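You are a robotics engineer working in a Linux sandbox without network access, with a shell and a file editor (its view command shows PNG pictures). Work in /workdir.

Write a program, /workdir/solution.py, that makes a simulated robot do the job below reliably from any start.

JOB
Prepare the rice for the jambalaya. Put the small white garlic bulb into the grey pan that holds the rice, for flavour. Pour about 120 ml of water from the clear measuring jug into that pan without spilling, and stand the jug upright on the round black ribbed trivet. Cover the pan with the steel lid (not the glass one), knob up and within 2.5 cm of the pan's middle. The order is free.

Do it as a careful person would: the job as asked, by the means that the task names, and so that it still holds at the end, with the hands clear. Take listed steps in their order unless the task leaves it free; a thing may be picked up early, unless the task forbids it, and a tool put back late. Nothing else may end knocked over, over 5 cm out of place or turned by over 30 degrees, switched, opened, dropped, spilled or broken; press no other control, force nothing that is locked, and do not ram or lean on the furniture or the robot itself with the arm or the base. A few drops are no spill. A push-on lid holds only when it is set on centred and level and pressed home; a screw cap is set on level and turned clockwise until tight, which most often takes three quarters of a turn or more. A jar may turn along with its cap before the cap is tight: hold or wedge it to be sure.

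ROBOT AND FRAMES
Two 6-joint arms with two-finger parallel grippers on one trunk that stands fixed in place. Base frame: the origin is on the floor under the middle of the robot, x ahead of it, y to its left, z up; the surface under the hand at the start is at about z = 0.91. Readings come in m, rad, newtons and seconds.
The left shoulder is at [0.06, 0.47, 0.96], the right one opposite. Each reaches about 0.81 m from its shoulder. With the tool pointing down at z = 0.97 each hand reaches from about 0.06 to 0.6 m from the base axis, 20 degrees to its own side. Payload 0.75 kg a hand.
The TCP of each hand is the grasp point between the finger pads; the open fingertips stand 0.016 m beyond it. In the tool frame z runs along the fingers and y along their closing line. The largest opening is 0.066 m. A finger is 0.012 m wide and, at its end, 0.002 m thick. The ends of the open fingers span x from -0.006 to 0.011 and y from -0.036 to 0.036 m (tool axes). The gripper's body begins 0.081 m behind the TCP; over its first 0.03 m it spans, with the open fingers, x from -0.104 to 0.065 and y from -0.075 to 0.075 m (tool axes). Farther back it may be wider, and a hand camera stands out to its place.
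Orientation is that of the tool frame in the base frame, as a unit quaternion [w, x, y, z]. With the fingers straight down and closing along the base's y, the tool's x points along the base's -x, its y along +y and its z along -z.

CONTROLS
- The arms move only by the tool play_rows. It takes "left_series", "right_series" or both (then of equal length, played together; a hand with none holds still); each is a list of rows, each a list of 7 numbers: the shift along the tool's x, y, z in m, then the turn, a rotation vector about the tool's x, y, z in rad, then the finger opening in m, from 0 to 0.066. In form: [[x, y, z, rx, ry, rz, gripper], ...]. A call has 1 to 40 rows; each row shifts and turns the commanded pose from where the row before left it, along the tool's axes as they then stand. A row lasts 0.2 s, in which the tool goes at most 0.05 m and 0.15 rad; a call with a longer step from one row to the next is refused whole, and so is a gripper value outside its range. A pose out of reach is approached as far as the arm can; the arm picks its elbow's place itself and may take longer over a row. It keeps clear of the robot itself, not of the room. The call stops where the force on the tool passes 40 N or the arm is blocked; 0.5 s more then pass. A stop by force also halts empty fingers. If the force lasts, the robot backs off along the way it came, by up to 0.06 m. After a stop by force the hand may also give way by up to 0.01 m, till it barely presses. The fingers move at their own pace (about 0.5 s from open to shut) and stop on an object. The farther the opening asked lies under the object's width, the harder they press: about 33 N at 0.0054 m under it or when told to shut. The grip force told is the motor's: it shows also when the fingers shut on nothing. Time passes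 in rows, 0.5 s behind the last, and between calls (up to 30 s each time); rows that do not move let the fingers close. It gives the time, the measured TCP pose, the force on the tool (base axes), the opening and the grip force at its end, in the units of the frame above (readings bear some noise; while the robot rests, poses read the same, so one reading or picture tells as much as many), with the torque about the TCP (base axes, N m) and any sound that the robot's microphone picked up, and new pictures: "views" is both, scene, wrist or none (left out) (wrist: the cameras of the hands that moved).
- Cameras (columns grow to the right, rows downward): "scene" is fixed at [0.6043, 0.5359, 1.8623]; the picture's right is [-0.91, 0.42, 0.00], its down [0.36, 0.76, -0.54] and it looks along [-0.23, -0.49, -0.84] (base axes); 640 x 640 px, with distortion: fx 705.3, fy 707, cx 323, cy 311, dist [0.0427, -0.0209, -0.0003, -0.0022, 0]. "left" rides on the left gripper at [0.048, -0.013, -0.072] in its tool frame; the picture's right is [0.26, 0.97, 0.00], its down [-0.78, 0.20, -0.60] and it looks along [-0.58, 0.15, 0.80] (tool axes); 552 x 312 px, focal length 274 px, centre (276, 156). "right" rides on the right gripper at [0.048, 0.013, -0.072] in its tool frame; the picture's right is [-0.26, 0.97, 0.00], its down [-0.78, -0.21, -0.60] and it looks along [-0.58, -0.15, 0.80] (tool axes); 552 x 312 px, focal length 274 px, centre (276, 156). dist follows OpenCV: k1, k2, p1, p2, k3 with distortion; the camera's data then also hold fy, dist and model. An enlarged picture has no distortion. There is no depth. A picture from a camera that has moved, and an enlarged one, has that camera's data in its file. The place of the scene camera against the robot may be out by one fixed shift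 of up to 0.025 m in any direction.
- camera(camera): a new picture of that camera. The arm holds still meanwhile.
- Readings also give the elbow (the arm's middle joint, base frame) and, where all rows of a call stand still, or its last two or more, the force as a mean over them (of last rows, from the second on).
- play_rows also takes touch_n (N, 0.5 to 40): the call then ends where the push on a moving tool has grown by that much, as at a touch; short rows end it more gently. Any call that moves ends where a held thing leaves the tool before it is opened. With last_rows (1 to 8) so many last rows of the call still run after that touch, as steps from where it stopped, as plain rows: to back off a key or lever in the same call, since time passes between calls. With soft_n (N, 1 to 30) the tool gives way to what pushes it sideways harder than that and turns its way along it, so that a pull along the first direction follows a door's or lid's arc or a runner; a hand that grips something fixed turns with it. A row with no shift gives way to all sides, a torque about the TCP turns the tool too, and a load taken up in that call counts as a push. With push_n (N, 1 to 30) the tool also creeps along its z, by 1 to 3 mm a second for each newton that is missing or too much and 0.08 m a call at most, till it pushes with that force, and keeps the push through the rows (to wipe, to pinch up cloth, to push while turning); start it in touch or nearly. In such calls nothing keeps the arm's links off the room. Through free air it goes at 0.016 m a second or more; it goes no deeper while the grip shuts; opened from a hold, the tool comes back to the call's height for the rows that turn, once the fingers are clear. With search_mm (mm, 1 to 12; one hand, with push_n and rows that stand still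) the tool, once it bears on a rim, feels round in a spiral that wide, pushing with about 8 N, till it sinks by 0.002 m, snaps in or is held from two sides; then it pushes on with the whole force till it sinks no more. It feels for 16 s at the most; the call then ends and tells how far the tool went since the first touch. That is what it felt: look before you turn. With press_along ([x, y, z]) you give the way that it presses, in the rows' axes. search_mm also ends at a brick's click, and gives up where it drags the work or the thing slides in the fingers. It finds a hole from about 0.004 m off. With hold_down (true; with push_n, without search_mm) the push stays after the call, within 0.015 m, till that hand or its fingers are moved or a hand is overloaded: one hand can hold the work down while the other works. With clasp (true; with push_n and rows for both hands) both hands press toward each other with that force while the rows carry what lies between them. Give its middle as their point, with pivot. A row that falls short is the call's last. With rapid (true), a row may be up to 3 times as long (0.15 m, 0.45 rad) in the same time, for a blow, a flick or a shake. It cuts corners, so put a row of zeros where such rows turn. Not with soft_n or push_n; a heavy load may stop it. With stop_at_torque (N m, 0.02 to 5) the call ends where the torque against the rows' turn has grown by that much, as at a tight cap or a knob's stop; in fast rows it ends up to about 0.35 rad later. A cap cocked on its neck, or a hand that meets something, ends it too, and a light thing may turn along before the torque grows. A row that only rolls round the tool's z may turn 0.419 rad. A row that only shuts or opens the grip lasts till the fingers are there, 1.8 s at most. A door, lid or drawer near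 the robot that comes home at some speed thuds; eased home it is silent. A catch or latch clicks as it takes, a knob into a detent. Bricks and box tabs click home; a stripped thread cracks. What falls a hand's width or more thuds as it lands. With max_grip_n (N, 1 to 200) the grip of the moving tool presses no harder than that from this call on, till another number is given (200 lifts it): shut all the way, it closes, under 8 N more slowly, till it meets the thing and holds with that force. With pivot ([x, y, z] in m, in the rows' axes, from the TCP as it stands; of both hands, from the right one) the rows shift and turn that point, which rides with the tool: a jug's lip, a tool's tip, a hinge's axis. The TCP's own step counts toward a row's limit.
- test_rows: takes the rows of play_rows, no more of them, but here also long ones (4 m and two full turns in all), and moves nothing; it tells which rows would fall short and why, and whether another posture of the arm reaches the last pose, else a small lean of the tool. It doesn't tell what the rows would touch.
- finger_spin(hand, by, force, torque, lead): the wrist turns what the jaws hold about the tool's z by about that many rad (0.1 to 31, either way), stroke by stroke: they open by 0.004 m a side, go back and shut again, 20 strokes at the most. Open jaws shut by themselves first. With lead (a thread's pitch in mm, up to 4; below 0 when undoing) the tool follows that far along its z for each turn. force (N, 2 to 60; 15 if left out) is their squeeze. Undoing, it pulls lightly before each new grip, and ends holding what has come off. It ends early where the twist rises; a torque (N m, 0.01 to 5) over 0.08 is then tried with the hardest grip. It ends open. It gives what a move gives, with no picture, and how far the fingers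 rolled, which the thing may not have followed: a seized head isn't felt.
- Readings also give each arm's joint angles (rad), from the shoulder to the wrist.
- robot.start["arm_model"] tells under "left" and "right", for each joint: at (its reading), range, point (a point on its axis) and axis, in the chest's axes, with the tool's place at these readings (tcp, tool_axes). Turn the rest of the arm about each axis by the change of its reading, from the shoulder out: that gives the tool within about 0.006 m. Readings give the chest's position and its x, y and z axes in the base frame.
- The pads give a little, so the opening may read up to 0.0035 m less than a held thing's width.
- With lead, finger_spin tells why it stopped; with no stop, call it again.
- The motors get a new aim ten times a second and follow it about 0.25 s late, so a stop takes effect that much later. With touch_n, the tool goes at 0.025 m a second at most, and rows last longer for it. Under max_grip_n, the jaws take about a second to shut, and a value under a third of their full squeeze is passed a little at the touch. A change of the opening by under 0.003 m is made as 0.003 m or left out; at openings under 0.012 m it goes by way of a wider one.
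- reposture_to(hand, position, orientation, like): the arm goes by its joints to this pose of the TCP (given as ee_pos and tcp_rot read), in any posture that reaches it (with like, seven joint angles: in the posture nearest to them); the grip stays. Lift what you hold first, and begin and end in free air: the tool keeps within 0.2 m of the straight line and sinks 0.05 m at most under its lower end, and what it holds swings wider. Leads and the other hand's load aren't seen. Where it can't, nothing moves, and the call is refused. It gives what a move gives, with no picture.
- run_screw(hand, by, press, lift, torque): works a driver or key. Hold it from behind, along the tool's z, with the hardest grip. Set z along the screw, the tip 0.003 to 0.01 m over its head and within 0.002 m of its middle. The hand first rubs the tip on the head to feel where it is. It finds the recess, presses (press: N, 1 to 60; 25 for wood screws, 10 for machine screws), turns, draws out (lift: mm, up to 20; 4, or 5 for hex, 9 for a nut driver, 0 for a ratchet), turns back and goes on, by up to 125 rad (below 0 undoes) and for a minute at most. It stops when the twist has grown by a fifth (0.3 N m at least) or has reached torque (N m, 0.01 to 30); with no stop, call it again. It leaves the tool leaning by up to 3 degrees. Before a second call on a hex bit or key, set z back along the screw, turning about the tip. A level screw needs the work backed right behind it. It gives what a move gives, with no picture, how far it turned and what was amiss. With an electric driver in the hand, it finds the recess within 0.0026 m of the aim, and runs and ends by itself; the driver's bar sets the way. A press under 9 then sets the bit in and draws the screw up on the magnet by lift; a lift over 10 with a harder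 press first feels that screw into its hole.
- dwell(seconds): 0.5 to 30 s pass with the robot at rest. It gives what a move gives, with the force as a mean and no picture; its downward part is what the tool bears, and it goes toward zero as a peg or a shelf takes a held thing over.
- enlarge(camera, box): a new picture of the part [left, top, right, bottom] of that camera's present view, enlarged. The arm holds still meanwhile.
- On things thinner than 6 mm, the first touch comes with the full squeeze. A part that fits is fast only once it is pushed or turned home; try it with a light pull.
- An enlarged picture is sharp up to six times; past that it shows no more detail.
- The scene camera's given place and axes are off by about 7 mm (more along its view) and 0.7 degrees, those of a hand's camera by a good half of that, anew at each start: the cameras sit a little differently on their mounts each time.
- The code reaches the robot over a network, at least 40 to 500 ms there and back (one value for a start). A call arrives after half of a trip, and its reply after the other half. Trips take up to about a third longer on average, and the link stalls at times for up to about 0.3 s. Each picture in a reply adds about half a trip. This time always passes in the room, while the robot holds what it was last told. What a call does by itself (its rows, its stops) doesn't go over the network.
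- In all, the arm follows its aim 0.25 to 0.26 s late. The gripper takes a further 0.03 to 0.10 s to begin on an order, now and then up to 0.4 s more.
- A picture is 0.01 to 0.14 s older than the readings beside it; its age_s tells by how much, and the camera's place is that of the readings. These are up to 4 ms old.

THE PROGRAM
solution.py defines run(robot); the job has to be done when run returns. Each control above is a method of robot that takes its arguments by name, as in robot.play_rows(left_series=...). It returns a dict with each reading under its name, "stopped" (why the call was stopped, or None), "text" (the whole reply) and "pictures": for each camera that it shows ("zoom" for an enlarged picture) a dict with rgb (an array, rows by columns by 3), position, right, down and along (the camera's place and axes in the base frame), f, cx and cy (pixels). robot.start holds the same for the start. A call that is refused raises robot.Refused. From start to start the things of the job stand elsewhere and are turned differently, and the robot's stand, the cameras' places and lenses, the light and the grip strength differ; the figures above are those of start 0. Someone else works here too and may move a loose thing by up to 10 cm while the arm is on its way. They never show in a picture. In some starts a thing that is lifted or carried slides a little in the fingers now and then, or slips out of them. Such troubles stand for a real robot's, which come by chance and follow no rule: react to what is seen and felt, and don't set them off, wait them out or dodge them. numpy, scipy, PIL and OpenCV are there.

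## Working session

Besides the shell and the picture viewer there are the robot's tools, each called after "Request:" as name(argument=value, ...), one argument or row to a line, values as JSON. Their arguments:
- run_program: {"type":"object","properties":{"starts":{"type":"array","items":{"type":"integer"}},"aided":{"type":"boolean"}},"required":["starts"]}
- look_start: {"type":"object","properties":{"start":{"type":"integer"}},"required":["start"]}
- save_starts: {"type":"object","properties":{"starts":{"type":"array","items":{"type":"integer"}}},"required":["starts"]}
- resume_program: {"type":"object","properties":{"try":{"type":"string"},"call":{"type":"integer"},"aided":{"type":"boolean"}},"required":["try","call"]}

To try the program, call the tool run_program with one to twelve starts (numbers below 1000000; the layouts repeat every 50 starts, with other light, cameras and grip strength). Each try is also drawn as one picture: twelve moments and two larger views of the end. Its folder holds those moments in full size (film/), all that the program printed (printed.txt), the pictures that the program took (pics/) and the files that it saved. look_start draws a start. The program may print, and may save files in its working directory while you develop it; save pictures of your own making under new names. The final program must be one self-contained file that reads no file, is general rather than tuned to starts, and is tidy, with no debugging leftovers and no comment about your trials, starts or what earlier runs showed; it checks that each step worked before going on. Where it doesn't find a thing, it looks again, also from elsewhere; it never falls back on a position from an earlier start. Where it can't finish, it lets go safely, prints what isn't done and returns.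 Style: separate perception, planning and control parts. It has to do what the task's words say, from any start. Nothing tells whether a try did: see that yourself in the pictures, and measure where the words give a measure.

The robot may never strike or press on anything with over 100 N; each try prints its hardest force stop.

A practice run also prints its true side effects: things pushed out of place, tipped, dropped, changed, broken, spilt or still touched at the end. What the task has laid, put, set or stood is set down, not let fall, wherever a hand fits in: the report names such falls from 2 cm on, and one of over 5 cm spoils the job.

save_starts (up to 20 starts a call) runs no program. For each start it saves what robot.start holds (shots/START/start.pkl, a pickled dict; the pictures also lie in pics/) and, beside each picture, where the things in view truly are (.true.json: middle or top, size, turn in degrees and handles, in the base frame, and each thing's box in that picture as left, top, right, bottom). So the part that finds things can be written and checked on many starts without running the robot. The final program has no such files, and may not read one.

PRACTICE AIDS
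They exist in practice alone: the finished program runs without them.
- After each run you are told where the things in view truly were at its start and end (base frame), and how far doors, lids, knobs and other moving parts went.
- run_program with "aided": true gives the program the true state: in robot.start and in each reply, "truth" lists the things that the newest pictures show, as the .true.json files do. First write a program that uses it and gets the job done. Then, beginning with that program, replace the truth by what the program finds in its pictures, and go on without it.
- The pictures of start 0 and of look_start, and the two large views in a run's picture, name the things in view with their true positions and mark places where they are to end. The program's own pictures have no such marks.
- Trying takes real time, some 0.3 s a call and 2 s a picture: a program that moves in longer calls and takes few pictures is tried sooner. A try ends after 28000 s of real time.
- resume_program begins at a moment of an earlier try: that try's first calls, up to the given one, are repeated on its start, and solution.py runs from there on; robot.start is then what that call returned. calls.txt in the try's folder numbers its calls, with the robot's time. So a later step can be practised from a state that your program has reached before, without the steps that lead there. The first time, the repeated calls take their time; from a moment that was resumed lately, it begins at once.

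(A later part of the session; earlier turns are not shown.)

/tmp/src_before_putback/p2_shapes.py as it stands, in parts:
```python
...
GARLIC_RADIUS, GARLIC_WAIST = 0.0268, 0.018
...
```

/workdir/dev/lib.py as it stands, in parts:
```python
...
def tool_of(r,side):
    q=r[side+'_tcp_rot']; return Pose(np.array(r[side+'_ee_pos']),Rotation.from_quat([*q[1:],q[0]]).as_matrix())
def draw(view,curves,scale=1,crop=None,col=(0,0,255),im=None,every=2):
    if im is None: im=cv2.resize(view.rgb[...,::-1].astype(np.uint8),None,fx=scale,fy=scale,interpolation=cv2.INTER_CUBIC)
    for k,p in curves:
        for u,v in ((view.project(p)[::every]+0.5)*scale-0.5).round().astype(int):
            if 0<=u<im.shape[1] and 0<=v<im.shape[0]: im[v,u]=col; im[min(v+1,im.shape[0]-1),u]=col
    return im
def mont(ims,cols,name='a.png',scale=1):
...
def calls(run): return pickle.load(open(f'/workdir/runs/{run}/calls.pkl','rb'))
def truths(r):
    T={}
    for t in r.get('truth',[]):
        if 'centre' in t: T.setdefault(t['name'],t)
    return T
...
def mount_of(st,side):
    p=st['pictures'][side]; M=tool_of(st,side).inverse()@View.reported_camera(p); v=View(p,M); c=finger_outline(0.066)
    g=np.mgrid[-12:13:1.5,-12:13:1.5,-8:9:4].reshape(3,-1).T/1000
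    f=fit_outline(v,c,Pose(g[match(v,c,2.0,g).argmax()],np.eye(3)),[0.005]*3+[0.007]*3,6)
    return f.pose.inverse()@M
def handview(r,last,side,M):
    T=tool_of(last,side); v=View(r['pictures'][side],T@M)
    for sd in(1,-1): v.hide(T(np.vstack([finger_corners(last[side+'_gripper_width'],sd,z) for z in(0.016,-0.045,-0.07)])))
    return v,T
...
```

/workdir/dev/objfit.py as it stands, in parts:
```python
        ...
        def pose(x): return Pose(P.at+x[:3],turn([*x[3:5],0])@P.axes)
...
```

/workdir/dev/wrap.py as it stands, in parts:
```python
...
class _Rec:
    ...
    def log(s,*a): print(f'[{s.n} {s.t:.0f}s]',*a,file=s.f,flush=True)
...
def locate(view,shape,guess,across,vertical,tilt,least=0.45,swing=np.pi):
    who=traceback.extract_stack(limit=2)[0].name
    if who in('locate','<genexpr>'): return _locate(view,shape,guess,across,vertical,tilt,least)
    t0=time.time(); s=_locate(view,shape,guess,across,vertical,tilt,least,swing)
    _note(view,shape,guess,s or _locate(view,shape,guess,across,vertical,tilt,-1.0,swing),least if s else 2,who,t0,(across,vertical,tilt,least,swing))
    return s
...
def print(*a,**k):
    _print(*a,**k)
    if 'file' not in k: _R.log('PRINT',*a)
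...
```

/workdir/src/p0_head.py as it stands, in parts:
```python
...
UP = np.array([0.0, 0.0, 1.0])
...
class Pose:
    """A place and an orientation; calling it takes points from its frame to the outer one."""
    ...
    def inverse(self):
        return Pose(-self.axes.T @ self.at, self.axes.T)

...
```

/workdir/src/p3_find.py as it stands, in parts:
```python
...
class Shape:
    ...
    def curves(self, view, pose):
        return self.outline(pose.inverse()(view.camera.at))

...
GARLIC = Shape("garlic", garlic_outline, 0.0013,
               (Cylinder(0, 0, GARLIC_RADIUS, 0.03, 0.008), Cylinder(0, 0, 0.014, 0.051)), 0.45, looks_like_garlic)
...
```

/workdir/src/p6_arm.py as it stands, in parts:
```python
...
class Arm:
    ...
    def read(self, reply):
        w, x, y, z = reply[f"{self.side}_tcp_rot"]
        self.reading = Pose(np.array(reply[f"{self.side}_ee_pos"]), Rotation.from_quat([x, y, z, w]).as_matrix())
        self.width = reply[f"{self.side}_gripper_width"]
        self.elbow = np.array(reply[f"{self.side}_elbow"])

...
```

```bash
cd /workdir && cat > dev/gslip.py <<'EOF'
exec(open('/workdir/dev/lib.py').read())
import re,os
for d in sorted(glob.glob('/workdir/runs/0*_start*')):
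    run=os.path.basename(d)
    if not any(run.startswith(a) for a in sys.argv[1:]): continue
    L=open(d+'/log.txt').read()
    ns=re.findall(r'\[(\d+) \d+s\] grip garlic',L)
    if not ns: continue
    st,cs,_=calls(run)
    for n in ns:
        o=[]; last=None; tool=None
        for c in cs:
            if c[0]<int(n): continue
            r=c[3]
            if 'left_gripper_width' in r:
                tool=tool_of(r,'left'); w=r['left_gripper_width']
                if w>0.064 or w<0.02: o.append('OPEN' if w>0.064 else 'SLIP'); break
                s=f"{w*1000:.1f}"
                if last is None or abs(w-last)>0.0003: o.append(s+f"@{r['time_s']:.0f}"); last=w
            T=truths(r)
            if 'garlic bulb' in T and tool is not None:
                g=T['garlic bulb']; o.append('('+','.join(map(str,np.round(tool.inverse()(g['centre'])*1000).astype(int)))+f" t{g['tilt']})")
        print(run,' '.join(o))
EOF
python3 dev/gslip.py 020 021 022 023 029
```

```text
020_start102 49.3@51 (-3,-2,11 t1) SLIP
020_start102 55.2@72 (-3,-3,3 t0) (-4,-2,4 t1) (-4,-2,3 t1) (1,7,-1 t46) (3,6,-1 t47) (3,6,-1 t47) (2,6,0 t44) (2,6,0 t45) (3,6,0 t46) (3,6,0 t46) (2,7,0 t40) (2,7,0 t40) (1,6,1 t34) (1,5,2 t28) (0,6,2 t25) (0,5,3 t25) (0,6,2 t25) (0,5,3 t26) (0,6,2 t26) (0,6,2 t26) OPEN
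020_start104 55.7@54 (-5,1,4 t1) (-5,-2,4 t1) (-5,-2,4 t1) (-5,-4,5 t8) (-5,-4,5 t8) (-5,-4,5 t8) (-5,-3,5 t8) (-5,-3,5 t10) (-5,-3,5 t9) (-5,-3,5 t9) (-4,-3,5 t3) (-4,-3,5 t3) (-5,-4,6 t4) (-4,-3,7 t9) (-4,-3,7 t12) (-4,-2,7 t12) (-4,-3,7 t12) (-4,-2,7 t12) (-4,-3,6 t9) (-4,-3,6 t8) (-3,-3,7 t8) (-4,-3,6 t8) OPEN
020_start106 56.4@41 (0,-1,3 t0) (0,0,4 t1) (0,0,3 t1) (-1,-5,2 t15) (-1,-5,2 t15) (-1,-4,2 t15) (-1,-4,3 t15) (-1,-4,3 t15) (0,-4,3 t7) (-1,-4,4 t9) (0,-4,3 t8) (0,-4,3 t8) (0,-3,4 t2) (0,-4,4 t4) (0,-3,5 t8) (0,-4,5 t8) (0,-4,5 t8) 56.7@112 (2,-4,5 t2) (2,-4,5 t2) (2,-4,5 t2) (2,-4,5 t2) OPEN
020_start109 55.4@31 (-2,1,7 t1) (-3,1,7 t1) (-3,1,7 t1) (-5,1,8 t8) (-5,1,8 t8) 54.7@48 (-4,1,9 t7) (-4,1,9 t8) (-3,1,9 t8) (-3,1,9 t8) (-4,1,9 t3) (-4,1,9 t3) (-3,2,9 t9) (-3,2,9 t4) (-3,1,8 t4) (-3,1,8 t4) OPEN
020_start112 53.0@50 (-10,-7,8 t1) (-10,-6,8 t1) (-10,-6,8 t1) 52.7@64 (0,5,13 t77) (-1,9,10 t84) (-1,9,10 t84) (-1,10,10 t84) (-1,10,9 t85) (-1,10,9 t85) (0,10,9 t80) (0,10,9 t80) (0,9,10 t75) (1,8,9 t71) (1,8,9 t69) (1,8,9 t70) (1,8,9 t70) (0,8,9 t71) (0,9,9 t71) (-1,9,9 t71) OPEN
020_start113 54.0@46 (-2,-1,0 t1) (-2,-2,1 t0) (-2,-2,1 t0) (2,2,2 t55) (0,4,1 t64) (0,4,1 t64) (1,4,1 t65) (0,4,1 t66) (0,4,1 t66) (0,4,2 t60) (0,5,2 t60) (0,5,2 t60) (1,5,1 t54) (0,4,2 t49) (1,4,2 t49) (1,5,1 t49) (0,5,2 t49) (1,4,2 t50) (0,4,2 t50) (0,4,2 t50) OPEN
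020_start114 55.0@40 (1,3,5 t0) (1,2,5 t0) (1,2,5 t0) 54.6@49 (2,8,7 t9) (2,8,7 t9) (2,6,6 t8) (1,6,7 t8) (1,6,6 t9) (1,6,6 t9) (1,7,6 t5) (1,6,5 t5) (1,6,6 t5) (1,7,6 t5) (1,7,6 t5) (2,6,4 t11) (3,6,3 t3) (3,8,1 t1) (3,7,1 t1) (3,7,1 t1) OPEN
020_start115 52.6@46 (-10,-1,10 t0) (-9,-1,11 t1) (-9,-1,11 t1) (-11,1,9 t4) (-11,1,9 t4) (-11,1,9 t3) (-11,1,9 t3) (-11,1,9 t3) (-11,0,9 t4) (-11,0,9 t4) (-10,1,9 t9) (-10,0,9 t14) (-10,0,9 t19) (-10,0,9 t18) (-10,0,10 t18) 52.9@116 (-8,0,7 t4) 52.6@120 (-8,-1,1 t5) 52.9@126 (-9,-1,1 t4) 52.6@128 (-9,0,1 t5) (-9,0,1 t5) OPEN
020_start116 54.0@48 (-6,-6,6 t1) (-6,-5,6 t2) (-6,-5,6 t2) (0,5,9 t65) (-1,8,8 t67) (-1,8,8 t67) (-4,7,12 t72) (-3,7,11 t71) (-4,7,12 t71) (-2,7,11 t65) (-2,7,11 t65) (-2,6,10 t60) (-1,5,9 t55) (-1,5,9 t54) (-1,5,9 t53) (-1,5,10 t53) (-1,6,9 t54) (-1,5,10 t54) (-1,5,10 t54) OPEN
020_start117 54.6@50 (-7,-3,7 t1) (-7,-2,7 t1) (-7,-2,7 t1) (-2,13,11 t64) (-1,12,12 t66) (-1,12,12 t66) (-3,12,12 t66) (-3,11,13 t65) (-3,11,13 t65) (-3,11,13 t61) (-3,11,13 t61) (-1,10,12 t56) (-1,9,12 t52) (0,8,13 t49) (0,9,12 t50) (-1,10,12 t50) (-1,10,12 t51) (-1,9,11 t51) (-1,9,11 t51) OPEN
020_start119 54.9@56 (-1,0,3 t1) (-1,0,3 t1) (-1,0,3 t1) 53.8@65 (-2,1,7 t32) (-2,1,7 t32) 53.5@75 (-3,1,7 t32) (-3,2,7 t32) (-3,1,7 t32) (-3,1,7 t32) (-3,1,7 t26) (-3,1,7 t28) (-3,1,7 t26) (-3,1,7 t26) 52.9@96 (-5,2,9 t22) (-4,2,9 t18) (-5,2,9 t16) (-4,2,9 t14) (-5,3,9 t14) (-5,2,9 t15) (-7,2,10 t8) (-6,3,11 t8) (-6,3,11 t8) OPEN
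021_start103 52.9@46 (-4,-2,10 t0) (-4,-1,11 t0) (-4,-1,11 t0) (-9,4,9 t5) (-9,4,9 t5) (-7,3,10 t3) (-7,3,10 t4) (-7,3,10 t2) (-7,2,9 t3) (-7,2,9 t3) (-7,3,9 t10) (-7,3,9 t10) (-7,3,9 t17) (-7,3,9 t22) (-7,3,9 t22) (-7,3,9 t24) (-7,3,10 t23) (-7,3,9 t23) (-7,3,10 t22) (-6,3,9 t25) (-7,3,9 t24) (-7,3,9 t24) (-6,4,9 t23) (-7,3,9 t23) (-7,3,9 t23) OPEN
021_start120 53.0@58 (0,0,3 t0) (0,0,3 t1) (0,0,3 t1) 52.6@72 (-1,0,3 t46) (0,-1,3 t48) (-1,-1,4 t48) (0,-1,4 t47) (0,-2,3 t49) (0,-2,3 t49) (0,-1,3 t42) (0,-1,3 t42) (-1,-1,4 t36) (0,-2,3 t31) (0,-2,3 t29) (-1,-2,3 t29) (-1,-1,4 t29) (0,-1,3 t30) (0,-1,3 t30) (0,-2,4 t31) (-1,-2,3 t31) OPEN
021_start122 53.0@54 (-1,3,4 t1) (-1,3,4 t1) (-1,3,4 t1) (1,2,5 t39) (1,2,5 t39) (1,2,6 t37) (2,3,6 t36) (1,2,6 t38) (1,2,5 t37) (1,2,6 t38) (1,2,6 t38) (1,2,5 t33) (1,2,5 t33) (2,2,6 t28) (1,2,6 t24) (1,3,6 t23) (0,3,5 t23) (1,3,6 t23) (1,3,6 t23) (1,3,5 t24) (1,2,6 t23) (1,3,5 t23) (1,3,6 t25) (1,2,6 t25) (2,2,5 t26) (1,2,5 t27) (1,3,6 t28) (2,3,6 t28) (2,3,6 t31) (1,3,6 t32) (1,2,5 t33) (1,2,6 t34) (1,2,6 t34) (1,2,6 t36) (1,2,5 t39) (2,2,6 t39) (2,2,6 t39) (2,2,6 t38) (1,3,6 t37) (1,2,6 t38) (1,2,6 t38) (1,2,6 t38) (1,3,6 t32) (1,3,6 t32) (1,3,6 t28) (1,2,6 t24) (1,2,5 t23) (2,3,5 t23) (-1,3,1 t24) (1,2,5 t22) (0,3,5 t22) (1,2,6 t22) (1,3,5 t23) (1,3,6 t24) (1,3,5 t24) (1,3,6 t26) (1,3,6 t26) OPEN
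021_start123 54.2@42 (0,-1,6 t3) SLIP
021_start123 54.6@63 (-3,0,5 t0) (-2,1,5 t1) (-2,1,5 t1) (-5,1,4 t21) (-5,1,4 t21) 54.2@82 (-5,1,5 t21) (-5,1,5 t20) (-5,1,5 t21) (-5,1,5 t21) (-4,1,5 t14) (-4,1,5 t14) (-4,1,5 t8) (-4,1,5 t3) (-4,1,4 t1) (-4,1,5 t2) (-4,1,5 t1) (-5,1,4 t3) 53.6@137 (-7,1,-1 t3) (-8,2,-1 t3) (-8,2,-1 t3) OPEN
021_start124 54.6@60 (-3,-1,5 t2) (-4,0,5 t2) (-4,0,5 t2) (-6,-8,3 t28) (-6,-8,3 t28) (-5,-7,3 t28) (-5,-6,2 t27) (-5,-6,4 t29) (-5,-6,3 t29) (-5,-5,3 t21) (-4,-5,4 t21) 54.0@97 (-5,-6,4 t15) (-5,-5,5 t10) 53.4@115 (-6,-5,5 t8) 52.8@119 (-8,-5,6 t9) (-8,-5,6 t10) 53.1@134 (-9,-5,6 t6) (-9,-4,5 t5) (-9,-5,6 t4) 52.8@140 (-9,-5,5 t4) (-9,-5,4 t4) OPEN
021_start125 53.3@45 (0,2,5 t0) (-1,3,5 t0) (-1,3,5 t0) (-3,0,5 t21) (-3,0,5 t21) 52.9@64 (-3,-1,6 t20) (-2,-1,6 t20) (-3,0,6 t21) (-2,0,7 t21) (-2,0,6 t13) (-3,1,6 t14) (-3,1,6 t14) (-3,0,7 t9) (-2,2,6 t3) (-2,1,7 t4) (-2,1,7 t4) (-2,1,5 t4) (-2,1,5 t4) (-2,1,5 t4) OPEN
021_start128 53.1@44 (-1,-1,4 t1) (0,-1,4 t1) (0,-1,4 t1) (1,1,4 t10) (1,1,4 t10) (0,1,4 t10) (1,1,4 t10) (0,1,4 t11) (0,1,3 t11) (1,1,4 t4) (1,1,4 t4) (1,0,4 t6) (0,1,4 t11) (3,1,2 t5) (3,0,3 t5) (3,1,2 t5) OPEN
021_start129 53.1@61 (-2,1,10 t1) (-2,3,11 t1) (-2,3,11 t1) 52.6@70 (0,1,14 t18) (0,1,14 t18) (1,2,14 t17) (1,2,15 t17) (1,3,15 t18) (1,2,14 t17) (2,2,14 t18) (2,2,14 t18) (0,2,14 t12) (1,2,14 t12) (1,2,14 t12) (1,4,13 t7) (1,3,13 t5) (2,4,12 t11) SLIP
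021_start131 52.5@57 (-1,2,3 t0) (0,3,4 t1) (0,3,4 t1) 50.7@72 (-11,-1,4 t53) (-11,-3,5 t64) (-11,-3,5 t64) (-12,-3,6 t65) (-11,-4,6 t64) (-11,-4,6 t66) (-12,-4,5 t65) (-12,-4,6 t65) (-12,-4,6 t65) (-11,-4,5 t60) (-11,-4,5 t60) (-11,-3,6 t56) (-12,-4,6 t50) 48.6@127 (-15,-5,7 t49) (-14,-5,8 t49) (-15,-5,8 t49) (-16,-5,8 t49) (-16,-5,8 t49) OPEN
021_start132 53.0@44 (2,3,3 t1) (1,1,4 t1) (1,1,4 t1) (3,3,3 t10) (4,2,3 t10) (3,3,2 t11) (2,4,3 t11) (2,3,3 t12) (2,3,2 t10) (2,3,3 t11) (2,3,3 t11) (2,4,3 t5) (2,4,3 t5) (3,3,2 t2) (2,3,2 t6) (3,3,2 t10) (2,3,3 t10) (2,3,3 t10) (2,3,2 t10) (2,3,3 t9) (2,3,3 t9) (3,3,2 t9) (2,3,3 t9) (2,3,3 t9) OPEN
021_start133 53.8@48 (-7,-5,5 t0) (-6,-4,5 t1) (-6,-4,5 t1) (-5,-10,5 t11) (-5,-10,5 t11) (-6,-8,4 t11) (-6,-8,5 t10) (-6,-8,5 t13) (-6,-8,5 t11) (-6,-8,5 t11) (-6,-7,5 t3) (-6,-8,5 t5) (-6,-8,4 t5) (-6,-7,6 t2) (-6,-7,6 t7) (-6,-7,7 t10) (-5,-6,7 t11) (-6,-7,7 t10) (-6,-7,7 t10) (-6,-7,7 t10) (-6,-7,7 t9) (-5,-7,7 t8) (-6,-7,7 t8) 52.8@137 (-6,-9,3 t8) (-6,-8,3 t8) (-6,-8,3 t8) (-6,-7,3 t7) (-6,-8,2 t7) (-7,-8,2 t7) (-7,-8,2 t7) OPEN
021_start134 55.1@65 (-1,5,3 t0) (-1,4,3 t1) (-2,4,3 t1) (-6,-10,5 t74) (-6,-10,5 t74) (-8,-9,6 t75) (-8,-9,6 t75) (-9,-9,7 t75) (-8,-8,6 t70) (-8,-8,6 t70) (-7,-7,5 t64) (-7,-7,6 t59) (-7,-6,5 t58) (-6,-6,5 t58) (-6,-6,5 t58) (-7,-7,6 t58) (-6,-7,5 t59) (-7,-7,6 t59) (-7,-7,5 t60) (-7,-7,5 t60) OPEN
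022_start112 53.0@57 (-10,-7,6 t0) (-10,-6,7 t1) (-10,-6,7 t1) (-4,1,12 t66) (-4,8,9 t82) (-4,8,9 t82) (-6,6,11 t82) (-6,7,11 t83) (-6,7,11 t83) (-5,5,10 t78) (-5,6,10 t79) (-5,6,11 t78) (-5,6,11 t78) (-4,5,10 t73) (-5,6,10 t71) (-5,5,10 t70) (-5,5,10 t70) OPEN
022_start122 53.0@52 (0,3,5 t1) (0,2,5 t2) (0,3,5 t2) (1,2,6 t27) (1,2,7 t32) (2,2,6 t33) (2,3,7 t34) (2,3,7 t34) (2,3,7 t34) (2,3,6 t30) (2,3,6 t30) (2,2,7 t24) (2,3,6 t24) (2,3,6 t24) 63.6@97 (13,2,42 t4) (13,2,42 t4) OPEN
022_start126 53.4@58 (1,2,3 t0) (1,2,3 t1) (0,2,3 t1) (-3,-1,-1 t51) (-2,-4,1 t59) (-1,-4,0 t59) (-1,-3,-1 t62) (-1,-3,0 t62) (-1,-3,0 t62) (-1,-3,0 t57) (-1,-3,0 t57) (-2,-3,0 t51) (-3,-3,0 t49) (-3,-4,0 t49) OPEN
022_start127 56.6@50 (-3,0,1 t0) (-3,0,1 t0) (-3,0,1 t0) (0,-1,-1 t65) (1,-1,-1 t86) (1,-1,-1 t86) (0,0,-2 t87) (0,0,-2 t86) (-1,-1,-2 t87) (-1,-1,-2 t87) (0,0,-2 t80) (0,-1,-2 t84) (0,0,-1 t82) (-1,0,-2 t80) (-1,0,-2 t80) (-1,0,-1 t77) (-2,0,-1 t74) (-1,0,-1 t73) (-1,0,-1 t73) OPEN
022_start129 53.1@63 (-1,2,8 t0) (-1,3,9 t1) (-1,3,9 t1) (0,3,9 t4) (0,3,9 t3) (0,3,10 t5) (0,3,9 t5) (0,3,9 t5) (0,3,9 t1) (0,3,9 t1) (-1,3,8 t9) (0,3,7 t11) (0,3,7 t11) OPEN
022_start132 53.0@43 (2,2,4 t1) (2,2,4 t2) (2,2,4 t2) (3,5,3 t24) (2,5,3 t24) (2,5,3 t19) (2,5,3 t19) (2,4,3 t9) (2,4,3 t8) (2,4,3 t8) OPEN
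022_start133 53.8@51 (-7,-4,5 t1) (-7,-4,5 t1) (-7,-4,5 t1) 53.3@62 (-3,3,7 t66) (-3,3,7 t66) (-3,3,7 t62) (-3,3,7 t62) (-3,2,7 t56) (-2,3,8 t56) (-2,3,7 t56) (-3,3,7 t47) (-3,3,7 t46) (-3,3,7 t46) OPEN
022_start144 54.2@54 (-4,-6,1 t0) (-3,-6,1 t0) (-3,-6,1 t0) (0,5,-4 t61) (1,5,-4 t62) (1,5,-3 t62) (1,4,-4 t63) (1,4,-4 t63) (1,4,-4 t64) (1,4,-4 t64) (0,5,-4 t59) (-1,4,-4 t59) (-1,5,-4 t54) (0,4,-3 t51) (0,5,-3 t53) (0,5,-3 t53) OPEN
023_start135 54.8@51 (-6,-4,4 t1) (-6,-2,4 t1) (-6,-2,4 t1) (-7,-4,3 t13) (-6,-3,3 t14) (-6,-3,3 t14) (-7,-4,4 t7) (-7,-4,3 t8) (-7,-4,3 t8) (-6,-4,4 t1) (-6,-4,3 t3) (-7,-4,3 t2) (-6,-4,4 t2) (-6,-4,4 t2) OPEN
023_start136 54.3@59 (-7,-2,5 t1) (-7,-2,5 t1) (-7,-2,5 t1) (-4,1,6 t54) (-4,3,5 t66) (-4,3,5 t66) (-4,3,5 t66) (-4,3,5 t66) (-4,3,5 t61) (-4,4,7 t61) (-4,3,6 t52) (-3,4,5 t52) (-3,3,6 t52) (-3,3,6 t52) OPEN
023_start137 55.8@44 (-1,2,6 t1) (-1,2,7 t1) (-2,2,6 t1) 55.3@53 (-4,2,8 t16) (-3,2,10 t16) (-3,2,10 t16) (-3,2,9 t10) (-3,2,9 t10) (-3,2,8 t5) (-3,2,8 t5) (-2,2,8 t5) (-2,2,8 t5) OPEN
023_start138 54.4@64 (-6,-2,4 t1) (-6,-1,4 t1) (-6,-1,4 t1) (-6,-3,2 t16) (-7,-3,4 t17) (-6,-4,3 t17) (-7,-3,3 t9) (-6,-3,3 t10) (-6,-3,3 t11) (-6,-3,3 t11) (-7,-4,3 t1) 54.7@88 (-6,-3,3 t1) (-7,-4,4 t1) (-7,-4,4 t1) OPEN
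023_start139 55.5@53 (-2,-4,1 t0) (-3,-5,1 t0) (-3,-5,1 t0) (-3,-5,1 t24) (-2,-4,1 t25) (-3,-4,0 t25) (-2,-4,0 t19) (-2,-4,0 t19) (-2,-4,1 t9) (-2,-4,2 t9) (-2,-4,1 t9) (-2,-4,1 t9) OPEN
023_start140 54.0@94 (-5,-3,6 t1) (-6,-2,6 t1) (-6,-2,6 t1) (-2,3,9 t67) (-3,4,9 t67) (-3,4,9 t67) (-2,3,8 t68) (-2,4,8 t68) (-2,4,8 t68) (-2,4,8 t68) (-3,4,8 t63) (-3,3,8 t62) (-3,3,8 t62) (-2,4,7 t53) (-2,4,8 t53) (-1,3,8 t53) (-1,3,8 t53) OPEN
023_start141 54.1@54 (2,4,3 t0) (2,4,4 t0) (2,4,4 t0) 53.8@65 (3,3,5 t28) (4,3,5 t31) (4,3,5 t31) (3,3,4 t23) (4,3,5 t23) (3,3,4 t15) (3,3,3 t14) (3,3,4 t13) (3,2,4 t12) (2,3,4 t12) OPEN
023_start142 53.8@36 (-2,3,5 t1) (-2,2,5 t1) (-2,2,5 t1) (-1,6,7 t13) (-1,6,7 t13) (-1,5,6 t7) (-1,5,6 t7) (-1,4,5 t5) 53.4@52 (-2,4,4 t3) (-1,4,3 t3) (-1,4,3 t3) OPEN
023_start143 54.0@35 (0,3,4 t0) (0,3,4 t1) (0,3,4 t1) 52.9@44 (2,2,12 t18) (2,3,12 t19) (2,3,12 t19) (2,2,11 t13) (2,2,11 t13) (2,2,10 t6) 53.3@53 (2,2,10 t5) 52.9@54 (1,2,10 t5) (1,2,10 t5) OPEN
023_start145 53.4@36 (-5,0,3 t0) (-5,0,2 t1) (-5,0,2 t1) (-5,-1,2 t27) (-5,-1,2 t29) (-5,-1,2 t29) (-5,-1,2 t22) (-5,-1,3 t24) (-5,-1,3 t23) (-5,-1,3 t23) (-5,-2,2 t14) (-5,-2,3 t13) (-6,-2,2 t13) (-6,-2,2 t13) OPEN
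023_start146 54.2@49 (-4,-5,2 t1) (-4,-5,3 t1) (-4,-5,3 t1) (2,3,2 t49) (2,3,2 t50) (2,2,3 t52) (2,2,3 t52) (2,3,3 t46) (2,3,3 t46) (2,3,3 t37) (2,3,3 t37) (2,3,3 t37) (2,3,3 t37) OPEN
023_start147 54.7@43 (-3,-3,4 t0) (-3,-3,4 t0) (-3,-3,4 t0) (3,3,3 t55) (3,3,3 t55) (3,3,4 t49) (3,3,4 t49) (3,3,4 t43) (3,3,4 t43) (2,3,4 t34) (3,3,4 t34) (2,3,4 t33) (2,3,4 t33) OPEN
029_start148 53.2@58 (-2,0,5 t0) (-3,1,5 t1) (-3,1,5 t1) 52.2@73 (-5,2,6 t52) (-5,3,5 t52) (-5,2,6 t53) (-5,2,6 t53) (-5,2,6 t53) (-5,2,6 t53) (-5,2,6 t53) (-5,3,6 t54) (-5,3,6 t54) (-5,2,5 t52) (-5,2,5 t52) (-5,1,5 t43) (-4,-1,0 t17) (-4,-1,0 t17) (-4,-1,0 t17) (-4,-1,0 t18) (-4,-1,0 t18) OPEN
029_start148 53.9@160 (-4,1,5 t1) (-3,2,5 t1) (-3,2,5 t1) (-4,2,8 t46) (-4,3,8 t48) (-4,3,8 t48) (-4,2,9 t49) (-4,2,9 t49) (-4,2,8 t43) (-5,2,8 t44) (-5,2,8 t44) (-4,2,8 t35) (-4,2,7 t35) (-4,2,7 t35) (-4,2,7 t35) OPEN
029_start149 53.5@63 (5,1,3 t2) 53.2@65 (6,-1,5 t4) (6,-1,5 t4) (-1,-11,6 t53) (-3,-10,4 t53) (-3,-10,4 t53) (-2,-10,10 t60) (-3,-11,12 t61) (-3,-11,12 t61) (-3,-11,12 t61) (-4,-12,11 t61) (0,-10,6 t59) (1,-10,6 t59) (-4,-10,11 t60) (-3,-11,12 t62) (-3,-10,13 t62) SLIP
029_start150 54.0@59 (-4,-4,2 t1) (-4,-4,2 t1) (-4,-4,2 t1) (-6,5,-1 t47) (0,6,-1 t55) (1,7,-2 t57) (1,7,-2 t57) (1,7,-2 t59) (0,6,-2 t60) (0,6,-2 t60) (0,6,-2 t60) (1,7,-1 t57) (1,7,-1 t57) (1,7,-1 t57) (2,6,-2 t56) (2,6,-2 t57) (2,6,-2 t57) (2,6,-1 t57) (2,6,-2 t57) (1,7,-1 t53) (-4,5,1 t27) (-5,3,4 t3) (-6,3,4 t3) (-6,3,4 t2) (-5,3,3 t1) (-6,3,3 t1) OPEN
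029_start150 54.7@207 (-4,-5,3 t1) (-4,-4,3 t1) (-4,-4,3 t1) (-7,3,1 t44) (1,7,0 t55) (1,7,0 t55) (1,6,0 t58) (1,6,-1 t60) (1,6,-1 t60) (0,7,0 t54) (1,7,-1 t55) (1,7,-1 t55) (0,7,0 t46) (0,7,0 t46) (-1,6,0 t46) (-1,6,0 t46) OPEN
029_start151 52.9@48 (-2,1,6 t0) (-2,1,6 t0) (-2,1,6 t0) (-3,-1,6 t52) (-3,-1,6 t52) (-3,-1,5 t52) (-3,-1,6 t52) (-3,-1,6 t52) (-2,-1,5 t52) (-3,-1,6 t52) (-3,-1,6 t52) (-3,-1,5 t51) (-3,-1,5 t51) (-3,0,6 t3) (-3,0,5 t2) (-3,0,4 t1) (-3,0,4 t0) OPEN
029_start151 53.2@109 (0,1,3 t1) (0,1,3 t1) (0,1,3 t1) (-1,-2,3 t51) (-1,-2,3 t51) (-1,-1,3 t52) (-1,-1,3 t52) (-1,-1,3 t46) (-1,-1,3 t46) (0,-1,3 t38) (-1,-1,3 t36) (0,0,2 t35) (0,0,2 t35) OPEN
```

```bash
cd /workdir && cat dev/gfall.py; python3 dev/gfall.py 021 022 023 | cut -c1-170
```

```text
exec(open('/workdir/dev/lib.py').read())
import re,os
for d in sorted(glob.glob('/workdir/runs/0*_start*')):
    run=os.path.basename(d)
    if not any(run.startswith(a) for a in sys.argv[1:]): continue
    L=open(d+'/log.txt').read()
    pl=re.findall(r'\[(\d+) \d+s\] plan the pan ([\d.]+) \[\s*(\S+)\s+(\S+)\s+(\S+?)\s*\] heading (\S+) lean (\d+)',L)
    if not pl: continue
    st,cs,_=calls(run)
    n0=int(pl[-1][0]); rel=[int(a) for a in re.findall(r'\[(\d+) \d+s\] release',L) if int(a)>n0]
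    nx=[int(a) for a in re.findall(r'\[(\d+) \d+s\] garlic shows',L) if int(a)>n0]
    if not rel or not nx or rel[0]>nx[0]: print(run,'no release'); continue
    r=[c for c in cs if c[0]<=rel[0]-2 and 'left_tcp_rot' in c[3]][-1][3]; r2=[c for c in cs if c[0]==nx[0]][0][3]
    T=truths(r);T2=truths(r2); P0=truths(st).get('rice pan'); tool=tool_of(r,'left')
    P=np.array((T.get('rice pan') or T2['rice pan'])['centre']); h=unit((P-shoulder_of('left'))*[1,1,0]); s=np.cross(UP,h)
    g=np.array(T['garlic bulb']['centre']) if 'garlic bulb' in T else np.full(3,np.nan); z2=T2.get('garlic bulb',{}).get('centre',[0,0,np.nan])[2]
    P0=np.array(truths([c for c in cs if c[0]==n0][0][3]).get('rice pan',{'centre':P})['centre'])
    off=re.findall(r'\[(\d+) \d+s\] drift pan .* true \[(-?\d+), (-?\d+)',L); off=np.array([int(off[0][1]),int(off[0][2]),0])/1000
    plan=np.array(pl[-1][2:5],float)-off
    reg=re.findall(r'\[%d \d+s\] register (.*)'%n0,L)
    print(f"{run:13s} d {level_distance(P,shoulder_of('left')):.3f} roll {'180' if tool.axes[:,0]@h>0 else '  0'} lean {pl[-1][6]:>2} planz {plan[2]:.3f} readz {tool.at[2]:.3f} gz {g[2]:.3f} rest {z2:.3f} fall {1000*(g[2]-z2):3.0f} plan(out,side) {1000*(plan-P0)@h:3.0f} {1000*(plan-P0)@s:3.0f} g {1000*(g-P)@h:3.0f} {1000*(g-P)@s:3.0f} panmove {1000*(P-P0)@h:3.0f} {1000*(P-P0)@s:3.0f} stops {L.count('play_rows [')} reg {reg[0][:32] if reg else ''}")
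021_start103  d 0.555 roll   0 lean  0 planz 0.942 readz 0.955 gz 0.946 rest 0.943 fall   3 plan(out,side)  10   5 g  13   4 panmove   0   0 stops 4 reg sup 0.88/0.28 tcp
021_start120  d 0.639 roll 180 lean 21 planz 0.947 readz 0.960 gz 0.957 rest 0.943 fall  14 plan(out,side)  -2   1 g   6   5 panmove  -2   1 stops 0 reg sup 0.86/0.38 tcp
021_start122  d 0.684 roll   0 lean 32 planz 0.977 readz 1.002 gz 0.997 rest 0.942 fall  55 plan(out,side) -14   0 g   1   2 panmove  -2  -4 stops 9 reg None
021_start123  d 0.593 roll   0 lean  8 planz 0.942 readz 0.939 gz 0.941 rest 0.942 fall  -1 plan(out,side)   3   1 g   9   6 panmove   0   0 stops 1 reg None
021_start124  d 0.607 roll   0 lean 14 planz 0.943 readz 0.946 gz 0.944 rest 0.942 fall   2 plan(out,side)  10   5 g  21   7 panmove   0   0 stops 0 reg None
021_start125  d 0.594 roll   0 lean  6 planz 0.942 readz 0.946 gz 0.941 rest 0.942 fall  -1 plan(out,side)   2   2 g  -0   3 panmove   0   0 stops 0 reg None
021_start128  d 0.552 roll   0 lean  0 planz 0.942 readz 0.944 gz 0.941 rest 0.942 fall  -1 plan(out,side)   3  -1 g   3   3 panmove   0   0 stops 0 reg None
021_start129 no release
021_start131  d 0.678 roll 180 lean 36 planz 0.964 readz 0.975 gz 0.959 rest 0.934 fall  25 plan(out,side)   6  -3 g   3   7 panmove  -1   1 stops 0 reg sup 0.61/0.56 tcp
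021_start132  d 0.560 roll   0 lean  0 planz 0.942 readz 0.945 gz 0.942 rest 0.942 fall   0 plan(out,side)   2  -0 g   8   5 panmove   0   0 stops 2 reg None
021_start133  d 0.602 roll   0 lean 14 planz 0.943 readz 0.941 gz 0.941 rest 0.942 fall  -1 plan(out,side)  10   4 g  19   4 panmove  -1   1 stops 5 reg None
021_start134  d 0.673 roll 180 lean 33 planz 0.961 readz 0.973 gz 0.965 rest 0.943 fall  22 plan(out,side)   4   1 g   5  -1 panmove   1   1 stops 0 reg sup 0.79/0.57 tcp
022_start112  d 0.701 roll 180 lean 45 planz 0.975 readz 0.978 gz 0.968 rest 0.942 fall  26 plan(out,side)  13  -3 g  15  -2 panmove  -2  -1 stops 0 reg sup 0.72/0.53 tcp
022_start122  d 0.688 roll   0 lean 32 planz 0.975 readz 0.987 gz 0.981 rest 0.943 fall  38 plan(out,side) -13   1 g  -6   0 panmove  -1  -2 stops 1 reg 
022_start126  d 0.682 roll 180 lean 37 planz 0.964 readz 0.967 gz 0.965 rest 0.943 fall  22 plan(out,side)   5  -1 g   9   2 panmove  -2   4 stops 0 reg sup 0.79/0.39 tcp
022_start127  d 0.707 roll 180 lean 51 planz 0.982 readz 0.974 gz 0.974 rest 0.937 fall  37 plan(out,side)  13  -2 g  19  -1 panmove   0   0 stops 0 reg sup 0.61/0.41 tcp
022_start129  d 0.631 roll   0 lean 14 planz 0.955 readz 0.961 gz 0.954 rest 0.942 fall  12 plan(out,side) -21   1 g -16  -1 panmove   0   0 stops 0 reg 
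022_start132  d 0.560 roll   0 lean 17 planz 0.945 readz 0.949 gz 0.946 rest 0.943 fall   3 plan(out,side)  18  -0 g  25   7 panmove   0   0 stops 0 reg 
022_start133  d 0.600 roll 180 lean 19 planz 0.947 readz 0.956 gz 0.948 rest 0.943 fall   5 plan(out,side) -10   3 g -15   4 panmove  -3  -1 stops 0 reg sup 0.72/0.43 tcp
022_start144  d 0.685 roll 180 lean 42 planz 0.973 readz 0.967 gz 0.969 rest 0.943 fall  26 plan(out,side)  12   4 g  12   6 panmove   1  -0 stops 0 reg sup 0.80/0.43 tcp
023_start135  d 0.592 roll   0 lean 23 planz 0.945 readz 0.942 gz 0.941 rest 0.942 fall  -1 plan(out,side)  23   1 g  34  -2 panmove   0   0 stops 0 reg 
023_start136  d 0.645 roll 180 lean 26 planz 0.952 readz 0.955 gz 0.948 rest 0.942 fall   6 plan(out,side)  -3   0 g  -5   4 panmove   0   0 stops 0 reg sup 0.85/0.35 tcp
023_start137  d 0.537 roll   0 lean  5 planz 0.945 readz 0.949 gz 0.941 rest 0.942 fall  -1 plan(out,side)   3   1 g   7  -2 panmove   0   0 stops 0 reg 
023_start138  d 0.546 roll   0 lean  8 planz 0.943 readz 0.944 gz 0.941 rest 0.943 fall  -2 plan(out,side)   2   1 g   8  -1 panmove   0   0 stops 0 reg 
023_start139  d 0.584 roll   0 lean 18 planz 0.943 readz 0.948 gz 0.948 rest 0.943 fall   5 plan(out,side)  19   0 g  21   5 panmove  -0   1 stops 0 reg 
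023_start140  d 0.636 roll 180 lean 28 planz 0.954 readz 0.959 gz 0.952 rest 0.943 fall   9 plan(out,side)  -3   2 g  -2   1 panmove   0   0 stops 0 reg sup 0.68/0.58 tcp
023_start141  d 0.601 roll   0 lean 24 planz 0.950 readz 0.947 gz 0.942 rest 0.942 fall   0 plan(out,side)  27   0 g  30  -3 panmove   0   0 stops 0 reg 
023_start142  d 0.526 roll   0 lean  5 planz 0.944 readz 0.944 gz 0.941 rest 0.942 fall  -1 plan(out,side)   3   1 g   8   9 panmove   0   0 stops 0 reg 
023_start143  d 0.552 roll   0 lean 12 planz 0.943 readz 0.952 gz 0.942 rest 0.942 fall   0 plan(out,side)  10   1 g  21  -5 panmove   0   0 stops 0 reg 
023_start145  d 0.597 roll   0 lean 23 planz 0.944 readz 0.943 gz 0.943 rest 0.943 fall   0 plan(out,side)  26   1 g  33  -0 panmove   0   0 stops 0 reg 
023_start146  d 0.603 roll 180 lean 26 planz 0.952 readz 0.954 gz 0.952 rest 0.943 fall   9 plan(out,side)  -3   1 g   0   6 panmove  -1  -0 stops 0 reg sup 0.83/0.40 tcp
023_start147  d 0.616 roll 180 lean 20 planz 0.946 readz 0.951 gz 0.948 rest 0.943 fall   5 plan(out,side)  -2   2 g  -5   6 panmove  -1   1 stops 0 reg sup 0.90/0.48 tcp
```

```bash
cd /workdir && sed -n 1,199p src/p2_shapes.py | grep -n -A22 "def garlic_outline"; grep -n "GARLIC_" src/p2_shapes.py; cat > dev/gheld.py <<'EOF'
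exec(open('/workdir/dev/lib.py').read())
import re,os
ims=[]
for d in sorted(glob.glob('/workdir/runs/0*_start*')):
    run=os.path.basename(d)
    if not any(run.startswith(a) for a in sys.argv[1:]): continue
    L=open(d+'/log.txt').read()
    ns=re.findall(r'\[(\d+) \d+s\] grip garlic',L)
    if not ns: continue
    C=calls(run); st,cs,fits=C; M=mount_of(st,'left')
    for n in map(int,ns):
        f=[f for f in fits if f['who']=='home_in' and f['n']<n][-1]
        # garlic in the tool frame at the last look
        if not f['pose']: continue
        G0=M@Pose(*f['cam']).inverse()@Pose(*f['pose'])
        o=[f'{np.round(G0(UP*GARLIC_WAIST)*1000).astype(int)}']; last=None
        for c in cs:
            r=c[3]
            if 'left_gripper_width' in r: last=r
            if c[0]<=n: continue
            w=last['left_gripper_width']
            if w>0.064 or w<0.02: break
            if c[1]=='camera' and c[2]['camera']=='left':
                v,T=handview(r,last,'left',M); g=T@G0
                s=locate(v,GARLIC,g,0.016,0.016,0.03,0.2)
                tr=truths(r).get('garlic bulb')
                o.append(f"| {c[0]} {s and np.round((T.inverse()@s.pose)(UP*GARLIC_WAIST)*1000).astype(int)} sup {s and round(s.support,2)}/{s and round(s.shown,2)} true {tr and np.round(T.inverse()(tr['centre'])*1000).astype(int)}")
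                im=draw(v,[(k,g(p)) for k,p in GARLIC.curves(v,g)],1,col=(255,0,0))
                if s: draw(v,[(k,s.pose(p)) for k,p in GARLIC.curves(v,s.pose)],1,im=im)
                cv2.putText(im,f"{run} {c[0]}",(4,14),0,0.5,(0,255,0),1); ims.append(im)
        if len(o)>1: print(run,' '.join(o))
mont(ims[:20],4,scale=0.75)
EOF
python3 dev/gheld.py 021_start129 021_start103 021_start131 023 029_start149 020_start119 020_start116
```

```text
87:def garlic_outline(eye):
88-    """The edge of a squat ellipsoid, without the part where the stem sticks out."""
89-    size = np.array([GARLIC_RADIUS, GARLIC_RADIUS, GARLIC_WAIST + 0.001])
90-    sight = (eye - UP * GARLIC_WAIST) / size
91-    inset = 1 / max(np.linalg.norm(sight), 1.5)
92-    across = unit(np.cross(UP, sight + [1e-6, 0, 0]))
93-    axes = np.column_stack([across, np.cross(unit(sight), across), unit(sight)])
94-    span = 2 * np.pi - (0.9 if steepness(eye, GARLIC_WAIST) < rad(55) else 0)
95-    ring = circle(np.sqrt(1 - inset ** 2), inset, 96, -np.pi / 2, span)
96-    return [("warm", ring @ axes.T * size + UP * GARLIC_WAIST)]
97-
98-
99-def handle_middle(height):
100-    return np.array([0.0928 + 0.04 * height, 0.0, height])
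101-
102-
103-def jug_rim():
104-    rim = circle(1.0, JUG_HEIGHT, 224)
105-    rim[:, :2] *= (0.0592 + 0.0117 * np.exp(-(np.arctan2(rim[:, 1], -rim[:, 0]) / 0.3) ** 2))[:, None]
106-    return rim
107-
108-
109-def jug_body(eye):
14:GARLIC_RADIUS, GARLIC_WAIST = 0.0268, 0.018
89:    size = np.array([GARLIC_RADIUS, GARLIC_RADIUS, GARLIC_WAIST + 0.001])
90:    sight = (eye - UP * GARLIC_WAIST) / size
94:    span = 2 * np.pi - (0.9 if steepness(eye, GARLIC_WAIST) < rad(55) else 0)
96:    return [("warm", ring @ axes.T * size + UP * GARLIC_WAIST)]
020_start116 [ 3 -2  8] | 36 [ 3 -2  7] sup 0.69/0.62 true [-1  8  8]
020_start119 [ 3 -1  9] | 35 [ 1  0 10] sup 0.91/0.67 true [-2  1  7]
021_start103 [ 3  0 10] | 36 [ 4 -2  6] sup 0.74/0.62 true [-9  4  9]
021_start129 [ 3  0 10] | 35 [ 5 -3  8] sup 0.88/0.62 true [ 0  1 14]
021_start131 [ 3 -2  7] | 34 [-3 -2  9] sup 0.66/0.62 true [-11  -3   5]
023_start136 [3 1 7] | 35 [3 0 5] sup 0.77/0.67 true [-4  3  5]
023_start140 [ 3  0 10] | 63 [ 4 -2  9] sup 0.72/0.67 true [-3  4  9]
023_start146 [3 0 8] | 34 [ 3 -1  5] sup 0.83/0.67 true [2 3 2]
023_start147 [4 0 8] | 33 [5 0 7] sup 0.73/0.75 true [3 3 3]
029_start149 [ 3 -2  9] | 37 [4 0 9] sup 0.79/0.67 true [ -3 -10   4] | 44 [ 8  0 11] sup 0.84/0.75 true [  1 -10   6]
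```

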